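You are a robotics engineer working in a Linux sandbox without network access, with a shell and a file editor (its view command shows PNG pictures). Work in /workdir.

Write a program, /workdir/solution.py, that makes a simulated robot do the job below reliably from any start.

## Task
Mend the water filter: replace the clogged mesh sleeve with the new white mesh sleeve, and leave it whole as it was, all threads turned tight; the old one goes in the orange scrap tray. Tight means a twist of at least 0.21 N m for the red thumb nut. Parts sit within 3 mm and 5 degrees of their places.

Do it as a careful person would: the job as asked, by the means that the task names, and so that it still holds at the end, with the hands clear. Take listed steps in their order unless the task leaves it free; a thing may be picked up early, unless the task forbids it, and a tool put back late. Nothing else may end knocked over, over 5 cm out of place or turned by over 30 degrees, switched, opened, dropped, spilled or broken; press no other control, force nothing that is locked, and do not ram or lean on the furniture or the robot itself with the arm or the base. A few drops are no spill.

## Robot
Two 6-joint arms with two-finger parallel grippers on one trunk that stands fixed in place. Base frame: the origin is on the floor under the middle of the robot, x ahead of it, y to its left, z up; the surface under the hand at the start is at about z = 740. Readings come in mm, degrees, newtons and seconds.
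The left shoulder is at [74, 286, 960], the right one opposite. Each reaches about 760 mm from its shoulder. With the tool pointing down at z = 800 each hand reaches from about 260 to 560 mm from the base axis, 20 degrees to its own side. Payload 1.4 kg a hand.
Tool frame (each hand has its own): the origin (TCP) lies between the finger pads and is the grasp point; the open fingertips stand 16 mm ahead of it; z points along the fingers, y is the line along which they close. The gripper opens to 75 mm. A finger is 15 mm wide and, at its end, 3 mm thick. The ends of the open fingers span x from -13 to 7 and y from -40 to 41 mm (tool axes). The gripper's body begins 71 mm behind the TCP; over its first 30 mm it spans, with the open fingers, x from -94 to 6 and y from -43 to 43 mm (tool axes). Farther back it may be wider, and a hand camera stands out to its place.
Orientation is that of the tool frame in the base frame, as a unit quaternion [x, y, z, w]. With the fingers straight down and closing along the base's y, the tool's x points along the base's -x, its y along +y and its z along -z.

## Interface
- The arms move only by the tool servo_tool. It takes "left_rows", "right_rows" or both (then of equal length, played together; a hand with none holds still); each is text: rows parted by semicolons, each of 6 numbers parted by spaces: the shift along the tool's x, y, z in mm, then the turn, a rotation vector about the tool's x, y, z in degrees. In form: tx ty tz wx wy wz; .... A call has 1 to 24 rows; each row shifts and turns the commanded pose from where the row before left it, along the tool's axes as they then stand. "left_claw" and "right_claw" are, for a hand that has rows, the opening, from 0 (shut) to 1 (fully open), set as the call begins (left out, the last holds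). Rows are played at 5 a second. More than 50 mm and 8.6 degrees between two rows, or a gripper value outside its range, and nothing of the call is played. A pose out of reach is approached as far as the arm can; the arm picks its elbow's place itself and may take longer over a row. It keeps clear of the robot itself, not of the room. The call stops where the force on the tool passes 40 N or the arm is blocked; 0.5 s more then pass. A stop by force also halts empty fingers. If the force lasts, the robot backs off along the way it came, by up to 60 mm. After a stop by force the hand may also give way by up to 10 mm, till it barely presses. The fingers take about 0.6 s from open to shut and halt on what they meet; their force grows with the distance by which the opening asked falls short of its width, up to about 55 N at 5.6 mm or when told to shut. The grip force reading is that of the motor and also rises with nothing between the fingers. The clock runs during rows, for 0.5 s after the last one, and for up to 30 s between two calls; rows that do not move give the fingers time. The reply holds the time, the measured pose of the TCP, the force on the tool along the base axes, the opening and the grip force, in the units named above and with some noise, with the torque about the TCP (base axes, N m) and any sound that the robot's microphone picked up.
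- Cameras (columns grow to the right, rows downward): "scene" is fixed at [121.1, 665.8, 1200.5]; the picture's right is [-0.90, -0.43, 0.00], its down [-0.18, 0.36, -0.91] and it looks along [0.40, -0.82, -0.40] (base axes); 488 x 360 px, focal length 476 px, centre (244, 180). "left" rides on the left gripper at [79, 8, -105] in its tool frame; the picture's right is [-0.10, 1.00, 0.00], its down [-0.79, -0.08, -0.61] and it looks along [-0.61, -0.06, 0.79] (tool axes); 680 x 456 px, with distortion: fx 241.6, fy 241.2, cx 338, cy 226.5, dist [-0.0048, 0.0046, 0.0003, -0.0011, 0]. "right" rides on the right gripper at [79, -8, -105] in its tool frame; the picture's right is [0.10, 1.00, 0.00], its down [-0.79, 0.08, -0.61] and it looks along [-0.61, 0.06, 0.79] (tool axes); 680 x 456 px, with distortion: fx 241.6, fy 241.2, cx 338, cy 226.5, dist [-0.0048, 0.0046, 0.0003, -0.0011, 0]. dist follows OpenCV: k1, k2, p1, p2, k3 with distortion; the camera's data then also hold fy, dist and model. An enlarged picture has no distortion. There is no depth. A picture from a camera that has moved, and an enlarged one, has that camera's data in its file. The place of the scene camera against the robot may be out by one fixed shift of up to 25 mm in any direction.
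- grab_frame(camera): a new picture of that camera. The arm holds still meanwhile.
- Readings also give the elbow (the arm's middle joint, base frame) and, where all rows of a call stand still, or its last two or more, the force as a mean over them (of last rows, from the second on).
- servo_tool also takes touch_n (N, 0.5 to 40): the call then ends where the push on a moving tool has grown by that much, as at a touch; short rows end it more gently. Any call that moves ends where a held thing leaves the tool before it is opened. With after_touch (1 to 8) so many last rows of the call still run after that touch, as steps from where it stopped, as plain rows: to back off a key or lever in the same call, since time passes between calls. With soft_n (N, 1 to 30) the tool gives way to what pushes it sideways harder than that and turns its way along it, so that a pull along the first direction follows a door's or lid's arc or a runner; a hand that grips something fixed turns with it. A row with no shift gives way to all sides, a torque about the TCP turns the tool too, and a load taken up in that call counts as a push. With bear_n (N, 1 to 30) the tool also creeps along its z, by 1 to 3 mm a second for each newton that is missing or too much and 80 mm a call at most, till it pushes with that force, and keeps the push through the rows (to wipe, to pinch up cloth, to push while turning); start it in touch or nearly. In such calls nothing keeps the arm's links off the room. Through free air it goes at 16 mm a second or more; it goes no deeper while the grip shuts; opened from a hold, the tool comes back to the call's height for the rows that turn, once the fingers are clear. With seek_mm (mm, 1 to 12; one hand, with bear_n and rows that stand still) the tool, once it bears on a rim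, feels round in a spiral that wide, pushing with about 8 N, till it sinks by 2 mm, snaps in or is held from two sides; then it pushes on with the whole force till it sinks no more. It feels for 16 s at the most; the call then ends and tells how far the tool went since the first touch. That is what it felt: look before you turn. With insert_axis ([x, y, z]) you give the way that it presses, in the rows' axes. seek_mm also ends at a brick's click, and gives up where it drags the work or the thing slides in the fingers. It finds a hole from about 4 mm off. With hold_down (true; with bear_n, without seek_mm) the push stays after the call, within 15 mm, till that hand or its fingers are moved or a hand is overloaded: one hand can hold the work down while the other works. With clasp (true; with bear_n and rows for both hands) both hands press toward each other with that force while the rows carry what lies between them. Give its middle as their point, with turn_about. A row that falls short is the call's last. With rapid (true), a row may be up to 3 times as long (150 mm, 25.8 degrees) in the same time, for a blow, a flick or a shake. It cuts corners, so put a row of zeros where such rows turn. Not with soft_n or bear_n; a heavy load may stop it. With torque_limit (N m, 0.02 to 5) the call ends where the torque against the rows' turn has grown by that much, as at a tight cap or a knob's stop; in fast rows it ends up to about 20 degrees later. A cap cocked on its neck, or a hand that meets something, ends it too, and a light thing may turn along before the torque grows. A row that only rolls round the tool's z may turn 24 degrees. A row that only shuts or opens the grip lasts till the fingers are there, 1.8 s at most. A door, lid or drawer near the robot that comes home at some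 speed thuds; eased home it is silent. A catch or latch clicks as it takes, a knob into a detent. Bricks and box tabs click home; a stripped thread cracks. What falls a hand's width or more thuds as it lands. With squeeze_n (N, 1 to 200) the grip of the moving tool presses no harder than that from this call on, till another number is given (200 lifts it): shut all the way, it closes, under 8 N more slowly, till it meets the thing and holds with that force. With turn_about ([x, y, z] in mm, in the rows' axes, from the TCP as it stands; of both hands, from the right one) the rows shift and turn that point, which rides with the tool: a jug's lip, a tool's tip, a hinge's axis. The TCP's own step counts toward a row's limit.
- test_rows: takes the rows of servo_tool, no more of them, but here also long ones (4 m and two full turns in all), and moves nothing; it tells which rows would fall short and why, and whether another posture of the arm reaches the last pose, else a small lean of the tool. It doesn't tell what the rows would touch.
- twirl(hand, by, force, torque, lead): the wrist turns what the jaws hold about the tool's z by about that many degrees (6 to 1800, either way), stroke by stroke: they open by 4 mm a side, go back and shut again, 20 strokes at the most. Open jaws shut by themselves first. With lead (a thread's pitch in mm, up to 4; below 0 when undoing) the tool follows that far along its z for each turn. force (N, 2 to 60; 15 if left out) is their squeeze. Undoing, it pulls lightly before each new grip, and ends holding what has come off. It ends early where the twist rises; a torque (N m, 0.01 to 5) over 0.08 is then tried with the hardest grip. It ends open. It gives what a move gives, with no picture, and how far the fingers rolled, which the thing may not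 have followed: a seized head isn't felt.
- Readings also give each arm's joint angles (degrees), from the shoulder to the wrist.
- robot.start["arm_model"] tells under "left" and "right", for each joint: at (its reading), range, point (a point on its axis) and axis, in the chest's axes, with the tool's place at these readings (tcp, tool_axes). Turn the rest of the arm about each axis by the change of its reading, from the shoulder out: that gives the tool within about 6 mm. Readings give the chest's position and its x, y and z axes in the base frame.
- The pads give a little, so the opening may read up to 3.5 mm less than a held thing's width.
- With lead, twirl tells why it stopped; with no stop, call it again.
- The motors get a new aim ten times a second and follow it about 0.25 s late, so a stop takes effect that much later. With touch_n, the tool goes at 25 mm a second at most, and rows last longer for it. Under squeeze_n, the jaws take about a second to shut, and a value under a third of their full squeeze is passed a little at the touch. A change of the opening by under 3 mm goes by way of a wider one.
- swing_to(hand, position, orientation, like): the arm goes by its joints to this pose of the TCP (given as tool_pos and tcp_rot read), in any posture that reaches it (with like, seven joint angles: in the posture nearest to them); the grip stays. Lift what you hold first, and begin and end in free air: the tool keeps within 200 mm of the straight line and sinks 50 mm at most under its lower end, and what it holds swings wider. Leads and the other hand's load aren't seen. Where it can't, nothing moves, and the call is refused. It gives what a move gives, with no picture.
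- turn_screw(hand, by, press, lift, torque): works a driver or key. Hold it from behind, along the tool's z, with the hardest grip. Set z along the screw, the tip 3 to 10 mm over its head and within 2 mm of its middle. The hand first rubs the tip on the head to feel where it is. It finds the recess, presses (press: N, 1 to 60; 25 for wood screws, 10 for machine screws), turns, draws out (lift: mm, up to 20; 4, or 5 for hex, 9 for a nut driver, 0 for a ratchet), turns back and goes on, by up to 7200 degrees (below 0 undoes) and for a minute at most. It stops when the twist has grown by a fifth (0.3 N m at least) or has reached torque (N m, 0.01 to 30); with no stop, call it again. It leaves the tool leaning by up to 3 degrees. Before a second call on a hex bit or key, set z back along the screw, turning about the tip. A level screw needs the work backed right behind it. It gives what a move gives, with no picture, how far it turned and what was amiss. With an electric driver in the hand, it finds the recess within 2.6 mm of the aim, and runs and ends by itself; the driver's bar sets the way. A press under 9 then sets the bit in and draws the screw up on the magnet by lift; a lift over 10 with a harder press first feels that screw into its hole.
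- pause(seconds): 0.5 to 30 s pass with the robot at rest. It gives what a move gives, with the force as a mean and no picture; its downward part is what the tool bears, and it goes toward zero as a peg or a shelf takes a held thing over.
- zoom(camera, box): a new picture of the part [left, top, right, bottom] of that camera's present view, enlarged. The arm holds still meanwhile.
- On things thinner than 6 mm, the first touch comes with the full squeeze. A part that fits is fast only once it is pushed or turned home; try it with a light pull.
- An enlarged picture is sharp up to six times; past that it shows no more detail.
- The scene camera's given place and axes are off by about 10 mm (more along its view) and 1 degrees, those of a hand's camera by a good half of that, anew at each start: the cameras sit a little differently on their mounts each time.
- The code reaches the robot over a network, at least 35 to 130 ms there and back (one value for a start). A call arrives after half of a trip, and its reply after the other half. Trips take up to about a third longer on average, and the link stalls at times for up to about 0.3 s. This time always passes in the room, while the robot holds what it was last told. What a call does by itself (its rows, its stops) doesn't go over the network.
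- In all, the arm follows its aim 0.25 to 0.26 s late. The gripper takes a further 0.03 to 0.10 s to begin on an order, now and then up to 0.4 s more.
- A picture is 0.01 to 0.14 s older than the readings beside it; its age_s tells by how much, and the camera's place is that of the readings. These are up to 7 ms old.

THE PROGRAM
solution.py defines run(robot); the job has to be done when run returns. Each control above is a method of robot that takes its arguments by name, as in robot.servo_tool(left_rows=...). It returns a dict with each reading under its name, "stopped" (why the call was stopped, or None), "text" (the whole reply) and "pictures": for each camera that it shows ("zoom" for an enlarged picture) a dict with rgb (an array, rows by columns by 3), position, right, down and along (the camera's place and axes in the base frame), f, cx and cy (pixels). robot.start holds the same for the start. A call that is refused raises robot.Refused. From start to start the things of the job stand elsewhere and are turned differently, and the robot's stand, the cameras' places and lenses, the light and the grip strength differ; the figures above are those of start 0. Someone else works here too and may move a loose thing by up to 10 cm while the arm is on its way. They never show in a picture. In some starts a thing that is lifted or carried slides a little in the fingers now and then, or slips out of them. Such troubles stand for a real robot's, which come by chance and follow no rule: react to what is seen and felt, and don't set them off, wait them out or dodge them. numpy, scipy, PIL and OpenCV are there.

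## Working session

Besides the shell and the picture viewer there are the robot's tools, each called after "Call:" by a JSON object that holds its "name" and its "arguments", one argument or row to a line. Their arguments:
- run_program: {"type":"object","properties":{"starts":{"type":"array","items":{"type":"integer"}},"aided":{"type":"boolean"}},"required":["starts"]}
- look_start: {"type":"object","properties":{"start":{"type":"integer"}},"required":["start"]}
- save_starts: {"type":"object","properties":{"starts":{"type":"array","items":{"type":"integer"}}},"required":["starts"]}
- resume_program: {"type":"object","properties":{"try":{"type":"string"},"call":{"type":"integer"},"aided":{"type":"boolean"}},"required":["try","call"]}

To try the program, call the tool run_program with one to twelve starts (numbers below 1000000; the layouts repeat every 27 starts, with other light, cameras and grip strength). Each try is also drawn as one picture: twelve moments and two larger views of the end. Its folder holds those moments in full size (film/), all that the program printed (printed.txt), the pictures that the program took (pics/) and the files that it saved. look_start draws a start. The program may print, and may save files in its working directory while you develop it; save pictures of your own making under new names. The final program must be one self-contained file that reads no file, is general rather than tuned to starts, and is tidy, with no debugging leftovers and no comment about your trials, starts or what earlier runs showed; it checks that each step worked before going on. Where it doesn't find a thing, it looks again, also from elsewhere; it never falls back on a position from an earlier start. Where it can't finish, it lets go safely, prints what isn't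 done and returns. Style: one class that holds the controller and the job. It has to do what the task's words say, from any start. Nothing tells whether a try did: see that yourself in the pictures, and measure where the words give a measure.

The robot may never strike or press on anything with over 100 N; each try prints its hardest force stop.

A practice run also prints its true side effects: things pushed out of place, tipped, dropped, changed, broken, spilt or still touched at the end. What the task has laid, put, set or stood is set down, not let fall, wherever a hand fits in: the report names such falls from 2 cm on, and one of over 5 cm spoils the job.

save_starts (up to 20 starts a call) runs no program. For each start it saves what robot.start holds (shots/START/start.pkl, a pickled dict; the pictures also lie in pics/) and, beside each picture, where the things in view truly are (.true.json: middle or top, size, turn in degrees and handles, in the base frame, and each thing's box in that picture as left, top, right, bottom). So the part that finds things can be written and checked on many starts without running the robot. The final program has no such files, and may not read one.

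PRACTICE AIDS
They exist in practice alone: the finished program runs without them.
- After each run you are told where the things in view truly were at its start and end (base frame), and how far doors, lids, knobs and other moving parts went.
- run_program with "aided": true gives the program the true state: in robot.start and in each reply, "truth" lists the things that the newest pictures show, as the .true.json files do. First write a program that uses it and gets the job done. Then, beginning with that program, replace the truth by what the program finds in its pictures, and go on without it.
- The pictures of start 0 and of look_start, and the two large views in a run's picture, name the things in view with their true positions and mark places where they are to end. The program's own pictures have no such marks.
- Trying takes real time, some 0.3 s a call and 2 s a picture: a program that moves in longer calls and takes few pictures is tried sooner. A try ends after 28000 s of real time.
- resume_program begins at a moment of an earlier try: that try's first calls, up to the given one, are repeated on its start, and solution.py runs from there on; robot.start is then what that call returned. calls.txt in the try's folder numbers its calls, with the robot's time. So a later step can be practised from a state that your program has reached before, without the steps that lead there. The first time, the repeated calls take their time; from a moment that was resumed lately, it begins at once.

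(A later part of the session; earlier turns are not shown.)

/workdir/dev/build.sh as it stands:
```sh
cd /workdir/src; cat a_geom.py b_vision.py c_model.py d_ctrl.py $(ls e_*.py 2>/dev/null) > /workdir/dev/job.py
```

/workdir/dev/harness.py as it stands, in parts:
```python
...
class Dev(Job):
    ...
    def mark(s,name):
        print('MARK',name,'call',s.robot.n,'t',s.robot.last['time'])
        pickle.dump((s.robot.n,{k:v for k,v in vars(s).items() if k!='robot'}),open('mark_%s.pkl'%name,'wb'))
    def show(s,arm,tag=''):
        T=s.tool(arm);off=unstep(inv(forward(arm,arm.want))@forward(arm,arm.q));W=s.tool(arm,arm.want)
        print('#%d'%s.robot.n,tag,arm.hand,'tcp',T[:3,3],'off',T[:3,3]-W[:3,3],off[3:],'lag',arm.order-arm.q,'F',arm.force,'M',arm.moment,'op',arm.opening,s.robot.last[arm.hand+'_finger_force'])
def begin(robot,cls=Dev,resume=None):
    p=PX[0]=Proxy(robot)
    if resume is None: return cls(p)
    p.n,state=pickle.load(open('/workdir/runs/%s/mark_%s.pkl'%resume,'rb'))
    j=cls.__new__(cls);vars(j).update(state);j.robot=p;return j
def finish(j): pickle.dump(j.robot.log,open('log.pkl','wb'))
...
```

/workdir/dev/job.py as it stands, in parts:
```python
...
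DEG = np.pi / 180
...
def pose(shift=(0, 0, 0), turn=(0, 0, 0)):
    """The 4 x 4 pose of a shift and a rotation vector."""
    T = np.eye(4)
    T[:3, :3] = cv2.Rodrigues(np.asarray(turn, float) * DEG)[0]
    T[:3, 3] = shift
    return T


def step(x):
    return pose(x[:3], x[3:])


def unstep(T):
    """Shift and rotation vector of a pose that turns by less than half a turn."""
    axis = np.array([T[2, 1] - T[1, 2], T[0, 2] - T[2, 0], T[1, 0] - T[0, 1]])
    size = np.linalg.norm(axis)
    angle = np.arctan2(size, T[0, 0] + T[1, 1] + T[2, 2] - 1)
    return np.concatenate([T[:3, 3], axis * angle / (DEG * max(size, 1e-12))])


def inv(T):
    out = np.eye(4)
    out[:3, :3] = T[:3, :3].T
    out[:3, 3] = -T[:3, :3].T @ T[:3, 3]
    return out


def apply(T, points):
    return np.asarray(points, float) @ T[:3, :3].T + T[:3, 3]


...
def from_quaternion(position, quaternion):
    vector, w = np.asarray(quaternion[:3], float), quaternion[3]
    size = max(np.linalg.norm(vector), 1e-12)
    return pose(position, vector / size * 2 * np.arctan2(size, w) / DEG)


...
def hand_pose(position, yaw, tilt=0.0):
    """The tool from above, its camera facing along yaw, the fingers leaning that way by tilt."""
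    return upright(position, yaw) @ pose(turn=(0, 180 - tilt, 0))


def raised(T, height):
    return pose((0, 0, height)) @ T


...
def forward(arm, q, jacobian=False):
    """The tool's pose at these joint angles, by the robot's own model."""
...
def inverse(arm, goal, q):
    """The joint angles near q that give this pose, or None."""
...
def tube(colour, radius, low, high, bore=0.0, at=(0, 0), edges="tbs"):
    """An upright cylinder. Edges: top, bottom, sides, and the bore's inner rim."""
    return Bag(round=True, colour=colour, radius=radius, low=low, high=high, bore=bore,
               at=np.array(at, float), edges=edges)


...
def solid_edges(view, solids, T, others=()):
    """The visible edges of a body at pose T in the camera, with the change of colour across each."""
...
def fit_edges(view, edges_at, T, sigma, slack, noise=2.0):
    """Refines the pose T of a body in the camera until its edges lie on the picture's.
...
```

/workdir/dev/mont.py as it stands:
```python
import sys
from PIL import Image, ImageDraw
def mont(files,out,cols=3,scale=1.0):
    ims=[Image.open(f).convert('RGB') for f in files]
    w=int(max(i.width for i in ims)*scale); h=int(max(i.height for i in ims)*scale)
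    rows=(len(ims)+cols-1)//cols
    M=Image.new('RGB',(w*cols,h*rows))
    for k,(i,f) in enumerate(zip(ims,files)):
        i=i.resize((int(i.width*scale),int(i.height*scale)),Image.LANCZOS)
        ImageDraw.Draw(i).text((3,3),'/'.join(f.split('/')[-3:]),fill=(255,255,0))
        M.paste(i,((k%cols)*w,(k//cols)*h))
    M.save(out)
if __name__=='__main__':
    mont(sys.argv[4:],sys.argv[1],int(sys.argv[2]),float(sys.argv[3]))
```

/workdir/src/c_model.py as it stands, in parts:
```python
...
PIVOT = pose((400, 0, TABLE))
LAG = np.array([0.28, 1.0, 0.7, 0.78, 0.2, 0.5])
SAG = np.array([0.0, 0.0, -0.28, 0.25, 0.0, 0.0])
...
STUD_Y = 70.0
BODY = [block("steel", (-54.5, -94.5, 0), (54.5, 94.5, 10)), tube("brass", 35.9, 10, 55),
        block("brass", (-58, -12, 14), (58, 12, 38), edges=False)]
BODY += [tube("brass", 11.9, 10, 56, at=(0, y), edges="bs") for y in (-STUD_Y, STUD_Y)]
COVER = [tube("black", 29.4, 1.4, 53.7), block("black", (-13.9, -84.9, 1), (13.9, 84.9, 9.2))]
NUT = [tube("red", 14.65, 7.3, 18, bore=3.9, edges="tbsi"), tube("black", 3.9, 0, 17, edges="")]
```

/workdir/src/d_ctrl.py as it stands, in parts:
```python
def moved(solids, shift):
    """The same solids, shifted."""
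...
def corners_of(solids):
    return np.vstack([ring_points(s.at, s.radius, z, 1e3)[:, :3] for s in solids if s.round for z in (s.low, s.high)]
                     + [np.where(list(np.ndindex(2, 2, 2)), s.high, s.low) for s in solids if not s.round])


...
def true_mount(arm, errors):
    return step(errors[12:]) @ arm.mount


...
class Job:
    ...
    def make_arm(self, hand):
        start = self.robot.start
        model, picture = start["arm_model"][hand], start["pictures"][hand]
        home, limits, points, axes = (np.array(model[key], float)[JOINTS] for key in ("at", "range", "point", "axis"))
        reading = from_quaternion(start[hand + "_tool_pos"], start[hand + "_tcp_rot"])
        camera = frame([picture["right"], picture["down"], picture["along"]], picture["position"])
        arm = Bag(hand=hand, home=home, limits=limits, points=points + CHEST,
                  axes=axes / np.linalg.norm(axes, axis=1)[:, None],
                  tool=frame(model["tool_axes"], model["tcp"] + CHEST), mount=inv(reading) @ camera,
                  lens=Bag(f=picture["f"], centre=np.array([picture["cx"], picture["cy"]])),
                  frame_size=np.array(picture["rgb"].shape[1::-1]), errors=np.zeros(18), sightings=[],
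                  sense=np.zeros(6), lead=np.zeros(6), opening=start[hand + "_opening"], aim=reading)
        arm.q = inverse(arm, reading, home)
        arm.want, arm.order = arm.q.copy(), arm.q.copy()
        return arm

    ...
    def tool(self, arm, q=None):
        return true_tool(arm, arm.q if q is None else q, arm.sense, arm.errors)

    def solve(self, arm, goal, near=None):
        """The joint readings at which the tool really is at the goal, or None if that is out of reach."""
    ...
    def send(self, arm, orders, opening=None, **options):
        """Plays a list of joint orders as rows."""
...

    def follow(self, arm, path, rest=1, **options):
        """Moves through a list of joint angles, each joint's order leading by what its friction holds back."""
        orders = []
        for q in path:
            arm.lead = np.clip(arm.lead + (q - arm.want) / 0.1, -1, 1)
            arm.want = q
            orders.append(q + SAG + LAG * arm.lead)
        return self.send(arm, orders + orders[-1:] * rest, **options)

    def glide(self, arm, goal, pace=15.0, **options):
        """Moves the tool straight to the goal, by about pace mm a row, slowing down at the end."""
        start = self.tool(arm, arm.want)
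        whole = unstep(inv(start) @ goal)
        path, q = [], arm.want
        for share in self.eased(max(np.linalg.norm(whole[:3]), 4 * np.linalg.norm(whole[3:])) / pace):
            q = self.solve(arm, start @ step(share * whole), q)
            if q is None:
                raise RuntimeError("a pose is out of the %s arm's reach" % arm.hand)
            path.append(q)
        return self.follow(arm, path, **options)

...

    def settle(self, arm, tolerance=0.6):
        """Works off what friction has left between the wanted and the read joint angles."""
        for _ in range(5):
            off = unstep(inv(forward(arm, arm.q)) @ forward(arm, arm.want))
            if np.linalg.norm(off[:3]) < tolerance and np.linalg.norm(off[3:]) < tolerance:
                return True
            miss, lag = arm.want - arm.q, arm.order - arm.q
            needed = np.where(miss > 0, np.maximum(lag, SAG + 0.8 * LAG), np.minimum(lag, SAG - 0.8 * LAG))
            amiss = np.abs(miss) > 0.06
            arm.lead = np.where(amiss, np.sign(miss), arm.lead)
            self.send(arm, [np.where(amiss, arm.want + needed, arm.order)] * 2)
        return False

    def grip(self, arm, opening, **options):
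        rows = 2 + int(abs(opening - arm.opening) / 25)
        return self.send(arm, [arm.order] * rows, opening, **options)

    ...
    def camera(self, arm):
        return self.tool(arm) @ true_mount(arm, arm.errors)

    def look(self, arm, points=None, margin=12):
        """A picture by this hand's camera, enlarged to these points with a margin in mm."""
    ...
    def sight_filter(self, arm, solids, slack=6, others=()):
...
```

```bash
cd /workdir; head -32 runs/010_start14/printed.txt | cut -c1-220; python3 dev/mont.py dev/m.png 3 0.75 runs/010_start14/fit*.jpg
```

```text
#89  right tcp [374.39 -67.22 823.44] off [-3.63 -1.94 -2.96] [ 0.84 -0.42 -0.48] lag [ 0.16  0.49  0.25  0.42 -0.23 -0.2 ] F [0.6 0.  0.9] M [ 0.01 -0.02 -0.01] op 37.3 0.0
#90 slow -20 right tcp [375.66 -66.53 825.28] off [-0.09 -0.94 -1.11] [ 0.24 -0.05 -0.2 ] lag [ 0.3  -1.16  0.42 -0.54 -0.37 -0.31] F [1.6 1.9 0.6] M [-0.05  0.   -0.02] op 37.3 0.1
#91 slow 30 right tcp [376.12 -69.22 826.26] off [ 1.   -2.94 -0.13] [ 0.63 -0.36  0.25] lag [-0.11 -0.65 -0.23  0.05 -0.83 -0.59] F [ 1.5  0.9 -0.3] M [ 0.   -0.01 -0.03] op 37.3 0.0
#92 slow 50 right tcp [377.74 -70.42 829.33] off [ 1.33 -2.3   2.94] [ 0.58  0.19 -0.04] lag [-0.16  1.05 -0.65  0.39 -0.78 -0.34] F [-1.3 -0.1  0. ] M [ 0.01 -0.05  0.  ] op 37.3 0.0
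#93 slow 65 right tcp [378.36 -71.14 825.17] off [ 1.44 -2.69 -1.23] [0.21 0.46 0.09] lag [-0.03  0.64 -0.67  0.72 -0.55 -0.28] F [-0.9  0.4  0. ] M [ 0.03 -0.05 -0.05] op 37.3 0.0
#94 slow 80 right tcp [378.35 -71.23 825.39] off [ 0.85 -2.6  -1.  ] [-0.07  0.71  0.11] lag [-0.09  0.53 -0.4   0.3  -0.6  -0.29] F [-1.7 -0.2  0.2] M [ 0.    0.02 -0.02] op 37.3 0.0
#95 slow 95 right tcp [379.09 -71.37 824.55] off [ 0.98 -2.71 -1.84] [-0.19  0.57  0.31] lag [-0.05  0.49 -0.55  0.57 -0.56 -0.45] F [-2.  -1.4  0.3] M [ 0.   -0.06  0.  ] op 37.3 0.0
#96 slow 110 right tcp [379.45 -71.36 825.02] off [ 0.75 -2.84 -1.37] [-0.26  0.34  0.05] lag [-0.01  0.72 -0.83  0.72 -0.45 -0.17] F [-2.5 -1.3  0.2] M [ 0.04 -0.03 -0.04] op 37.3 0.0
#97 slow 125 right tcp [379.92 -71.35 825.13] off [ 0.68 -3.11 -1.27] [-0.34  0.4   0.18] lag [-0.04  0.74 -0.85  0.73 -0.56 -0.33] F [-1.9 -0.9 -0.3] M [-0.04  0.   -0.01] op 37.3 0.0
#98 slow 146 right tcp [380.05 -68.75 825.56] off [ 0.21 -1.12 -0.84] [-0.29 -0.37  0.13] lag [ 0.05  0.6  -0.5   0.48  0.41 -0.28] F [ 0.1  0.3 -0.1] M [0.01 0.04 0.  ] op 37.3 0.0
nut [  0.39 -71.02  65.81] 0.9329268292682927
#100 back right tcp [377.13 -65.75 826.52] off [-1.05  0.   -0.99] [ 0.45 -0.21 -0.16] lag [ 0.15  0.62 -0.58  0.48 -0.22  0.46] F [ 0.1 -1.2  0.4] M [0.   0.01 0.04] op 37.3 0.2
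#101 turn right tcp [378.57 -67.85 827.49] off [-0.19 -1.76 -0.61] [-0.34 -0.58  0.62] lag [ 0.14  0.58 -0.42  0.27  0.57 -0.64] F [-0.9  0.4 -0.4] M [ 0.01  0.06 -0.07] op 27.9 59.2
#102 back right tcp [377.59 -68.03 827.87] off [-0.59 -2.27 -0.24] [ 0.49 -0.21  0.16] lag [ 0.43  0.89 -0.86  0.52 -0.24  0.42] F [-1.3 -2.5 -1.1] M [ 0.   -0.02  0.02] op 36.9 0.0
0 66.41024599749973 11.228177309036255
#103 turn right tcp [377.86 -67.11 828.41] off [-0.91 -1.02 -0.29] [-0.51 -0.91  0.19] lag [ 0.12  0.45 -0.13 -0.18  0.82 -0.15] F [-2.4 -1.  -0.4] M [ 0.04 -0.17 -0.06] op 28.3 59.4
#104 back right tcp [378.12 -66.94 828.65] off [-0.06 -1.19 -0.06] [ 0.46 -0.2  -0.07] lag [ 0.35  0.68 -0.45  0.34 -0.23  0.58] F [-0.3 -0.2  0. ] M [0.01 0.   0.03] op 37.3 0.2
1 67.01024599749972 9.732543230056763
#105 turn right tcp [376.93 -65.77 828.96] off [-1.83  0.32 -0.33] [-0.17 -0.52  0.74] lag [-0.21  0.84 -0.8   0.66  0.64 -1.17] F [-4.  -1.2  1.1] M [-0.06  0.11 -0.07] op 28.8 59.3
#106 back right tcp [377.41 -66.56 829.23] off [-0.77 -0.8  -0.08] [ 0.58 -0.28  0.15] lag [ 0.24  0.66 -0.42  0.16 -0.25  0.21] F [-2.5 -2.4  0.3] M [-0.04 -0.05  0.02] op 36.8 0.0
nut [ -1.7  -70.08  68.06] 0.8947368421052632
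2 68.05580511801132 10.083356857299805
#108 turn right tcp [377.5  -66.56 829.98] off [-1.27 -0.47 -0.36] [-0.34 -0.83  0.39] lag [ 0.02  0.61 -0.42  0.18  0.83 -0.5 ] F [-3.3 -2.5  1.2] M [ 0.04 -0.06 -0.1 ] op 27.9 59.2
rise 0.9356159466259442
#111 back right tcp [377.51 -66.35 830.11] off [-0.67 -0.59 -0.24] [ 0.58 -0.44 -0.01] lag [ 0.17  0.52 -0.23  0.03 -0.39  0.29] F [-1.3 -0.6  0. ] M [ 0.   -0.03  0.01] op 37.2 0.1
3 68.65580511801132 13.108232021331787
#112 turn right tcp [377.99 -66.98 830.58] off [-0.78 -0.89 -0.36] [-0.39 -0.69  0.51] lag [ 0.04  0.55 -0.31  0.13  0.67 -0.61] F [-2.  -0.9  0.4] M [ 0.06  0.02 -0.07] op 28.5 59.3
rise 1.2206401525880892
#115 back right tcp [377.02 -66.84 831.05] off [-1.16 -1.08  0.1 ] [ 0.56 -0.28 -0.01] lag [ 0.25  0.77 -0.58  0.22 -0.26  0.38] F [-3.3 -2.4  0.4] M [-0.04 -0.03  0.02] op 36.9 0.0
4 69.25580511801131 12.359228610992432
#116 turn right tcp [378.08 -66.95 831.89] off [-0.69 -0.86  0.35] [-0.48 -0.55  0.42] lag [-0.02  0.57 -0.18 -0.05  0.52 -0.57] F [-3.1 -2.2  0.7] M [ 0.03 -0.04 -0.08] op 28.3 59.0
rise 0.9133057218945169
```

View /workdir/dev/m.png

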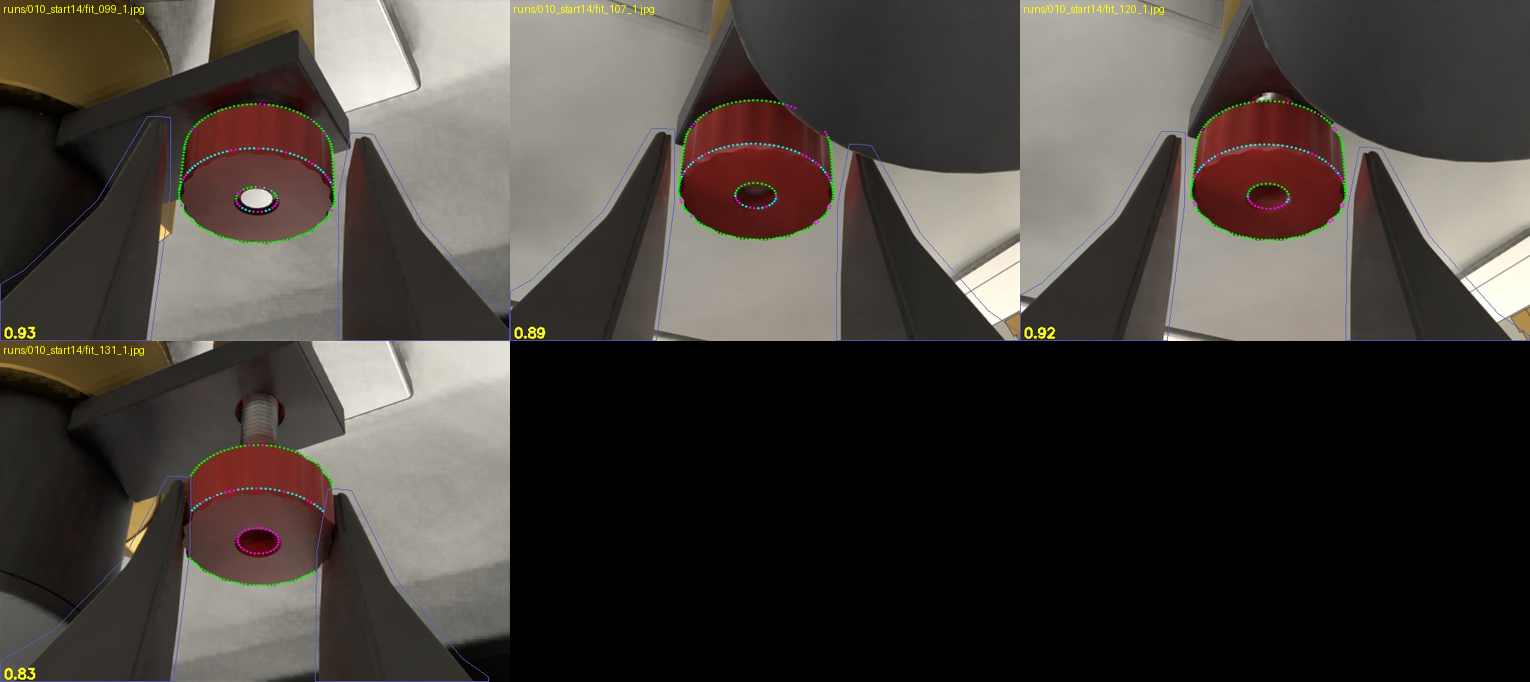

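```bash
cd /workdir; python3 - <<'E'
p='src/d_ctrl.py';s=open(p).read()
a=s.index('    def follow(');b=s.index('    def glide(')
s=s[:a]+'''    def follow(self, arm, path, rest=1, **options):
        """Moves through a list of joint angles, each joint's order leading by what its friction holds back."""
        orders, lead = [], arm.order - arm.want
        for q in path:
            travel = q - arm.want
            lead = lead + np.clip(np.abs(travel) / 0.1, 0, 1) * (SAG + LAG * np.sign(travel) - lead)
            arm.want = q
            orders.append(q + lead)
        return self.send(arm, orders + orders[-1:] * rest, **options)

'''+s[b:]
a=s.index('    def settle(');b=s.index('    def grip(')
s=s[:a]+'''    def settle(self, arm, point=(0, 0, 0), tolerance=0.4):
        """Works off what friction has left between where this point of the tool should be and where it is.

        The big joints move in jerks, so the last millimetres are left to the wrist.
        """
        goal = apply(forward(arm, arm.want), point)
        for turn in range(6):
            T, J = forward(arm, arm.q, True)
            here = apply(T, point)
            miss, change = goal - here, np.zeros(6)
            coarse = turn < 3 and (abs(miss[2]) > 1.8 or np.abs(arm.want - arm.q).max() > 1)
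            if not coarse and np.linalg.norm(miss[:2]) < tolerance:
                break
            slope = J[:3] + np.cross(J[3:].T * DEG, here - T[:3, 3]).T
            if coarse:
                change = np.where(np.abs(arm.want - arm.q) > 0.2, arm.want - arm.q, 0)
            else:
                change[3:5] = np.clip(np.linalg.solve(slope[:2, 3:5], miss[:2]), -2, 2)
            lag = arm.order - arm.q
            lead = np.where(change > 0, np.maximum(lag, SAG + 0.8 * LAG), np.minimum(lag, SAG - 0.8 * LAG))
            order = np.where(np.abs(change) > 0.04, arm.q + change + lead, arm.order)
            self.send(arm, [arm.order + share * (order - arm.order) for share in ((0.6, 0.9, 1) if coarse else (1,))])
        arm.want = arm.q

'''+s[b:]
s=s.replace("sense=np.zeros(6), lead=np.zeros(6), ","sense=np.zeros(6), ")
open(p,'w').write(s)
p='src/c_model.py';s=open(p).read()
s=s.replace("LAG = np.array([0.28, 1.0, 0.7, 0.78, 0.2, 0.5])","LAG = np.array([0.28, 0.95, 0.65, 0.7, 0.5, 0.5])")
s=s.replace('''COVER = [''','''STUDS = [tube("white", 3.2, 56, 82, at=(0, y), edges="") for y in (-STUD_Y, STUD_Y)]
COVER = [''')
open(p,'w').write(s)
E
bash dev/build.sh
cat > solution.py <<'E'
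import sys; sys.path.insert(0,'/workdir/dev')
from harness import *
def run(robot):
    j=begin(robot,resume=('010_start14','off'))
    try: go(j)
    finally: finish(j)
def go(j):
    a=j.arms['right'];F=j.filter
    FIX=BODY+STUDS+moved(COVER,np.array([0,0,55.]))+moved(NUT,np.array([0,70,64.]))
    def at(z,yaw,t=15): return hand_pose(apply(F,(0,-70,z)),yaw,t)@pose((0,0,-9))
    held=inv(at(13,0))@F@pose((0,-70,0))
    j.glide(a,at(100,146),8)
    j.glide(a,at(100,30),25);j.settle(a);j.show(a)
    T=j.tool(a)@held;v=j.look(a,apply(T,corners_of(NUT)),20)
    f=fit_edges(v,lambda T:solid_edges(v,NUT,T),inv(v.camera)@T,[3,3,3,2,2,2],4);new=true_mount(a,a.errors)@f.T;print('held',unstep(inv(held)@new),f.share)
    held=held@pose(unstep(inv(held)@new)[:3])
    def put(z,dx=0,dy=0): return F@pose((dx,dy-70,z),(0,0,30))@inv(held)
    for k in range(2):
        j.glide(a,put(85));j.settle(a,held[:3,3])
        f=j.sight_filter(a,FIX,others=[(NUT,j.tool(a)@held)]);print(f.share,unstep(inv(inv(j.camera(a))@F)@f.T))
    for dx,dy in((0,0),(1,0),(-1,0),(0,1),(0,-1),(2,0),(-2,0),(0,2),(0,-2),(3,0),(-3,0),(0,3),(0,-3)):
        j.glide(a,put(85,dx,dy),8);p0=(inv(F)@j.tool(a)@held)[:3,3];n=j.robot.n;j.settle(a,held[:3,3]);p1=(inv(F)@j.tool(a)@held)[:3,3];n=j.robot.n-n
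        j.glide(a,raised(j.tool(a,a.want),-13),3);p2=(inv(F)@j.tool(a)@held)[:3,3]
        print(dx,dy,p0,n,p1,'->',p2,a.force,a.opening)
    j.glide(a,put(90),8);j.mark('tol')
E
```

```text
(no output)
```

Call:
{"name": "resume_program", "arguments": {
  "try": "010_start14",
  "call": 130
}}

```text
start 14: the program ran to its end; ended at 365 s after 114 calls; force stops 0; side effects: filter nut is still touched; picture: runs/011_start14/film.png
truly, at the start (base frame, mm): white mesh sleeve middle [304.0, -227.0, 776.0], turned -123.0 degrees; filter cover middle [390.0, 10.0, 822.0], turned -90.0 degrees; red thumb nut middle [390.0, 80.0, 813.0], turned -90.0 degrees; red thumb nut middle [390.0, -60.0, 813.0], turned -90.0 degrees; scrap tray top [317.0, 213.0, 744.0], turned -84.0 degrees; filter body middle [390.0, 10.0, 781.0], turned -90.0 degrees; orange scrap tray middle [317.0, 213.0, 755.0], turned -84.0 degrees; filter leaflet middle [644.0, -39.0, 873.0], turned -96.0 degrees; hold-down bar middle [380.0, 395.0, 748.0], turned 2.0 degrees
truly, at the end (base frame, mm): 
#135  right tcp [376.71 -69.37 849.35] off [0. 0. 0.] [0. 0. 0.] lag [ 0.25 -0.74  0.18 -1.01  0.43  0.51] F [-0.2  0.3 -1.1] M [-0.01  0.06  0.01] op 28.6 59.4
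held [-2.32  0.12 -1.18  0.06  0.4  -0.  ] 0.85
0.8407079646017699 [ 0.51 -0.74 -0.   -0.27 -0.05  0.04]
0.8521739130434782 [ 0.51 -0.2   0.23 -0.12 -0.08  0.09]
0 0 [ -1.33 -69.75  85.69] 6 [ -2.06 -69.91  84.04] -> [ -2.43 -69.85  82.14] [0.4 0.  8.5] 28.6
1 0 [ -2.63 -70.11  85.72] 2 [  0.74 -69.86  86.32] -> [  0.26 -70.64  72.09] [-0.3 -0.7  0.6] 28.6
-1 0 [  1.18 -68.91  88.35] 6 [ -4.12 -72.83  84.81] -> [ -5.09 -74.18  82.35] [-0.4 -0.2  9.4] 28.6
0 1 [ -1.72 -71.38  87.95] 6 [ -2.17 -71.25  82.19] -> [ -0.49 -70.84  71.7 ] [ 0.4 -0.7  4.2] 28.6
0 -1 [ -0.74 -70.01  86.35] 6 [ -2.2  -70.51  84.95] -> [ -1.58 -70.22  73.27] [ 1.5 -0.1  0.5] 28.7
2 0 [  0.25 -71.15  86.21] 6 [  1.65 -70.23  83.75] -> [ -0.04 -70.59  74.51] [-0.5  0.1  1.3] 28.7
-2 0 [ -2.25 -71.73  86.37] 6 [ -1.74 -70.86  86.11] -> [ -3.57 -72.22  81.99] [-0.3 -0.9  8.1] 28.7
0 2 [ -2.19 -69.24  88.58] 6 [ -0.43 -67.6   82.99] -> [ -1.85 -70.05  76.56] [0.5 0.2 1.3] 28.7
0 -2 [ -2.65 -71.29  87.04] 1 [ -1.03 -70.34  86.52] -> [ -0.82 -70.77  72.04] [0.  0.5 0.8] 28.7
3 0 [  1.06 -69.79  83.1 ] 6 [  1.1  -70.72  81.95] -> [ -0.98 -71.02  71.75] [-0.7  1.2  4.9] 28.7
-3 0 [ -2.86 -71.78  87.26] 6 [ -2.79 -71.62  81.74] -> [ -1.54 -70.08  71.76] [1.1 0.7 4.5] 28.7
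0 3 [ -1.63 -69.    86.05] 6 [ -2.22 -67.59  82.72] -> [ -2.4  -69.77  71.64] [-0.8 -0.2  3.4] 28.7
0 -3 [ -1.11 -74.14  87.82] 4 [  0.03 -73.41  84.58] -> [  0.15 -73.51  81.9 ] [-0.2  0.8  8.5] 28.7
MARK tol call 244 t 364.8
```

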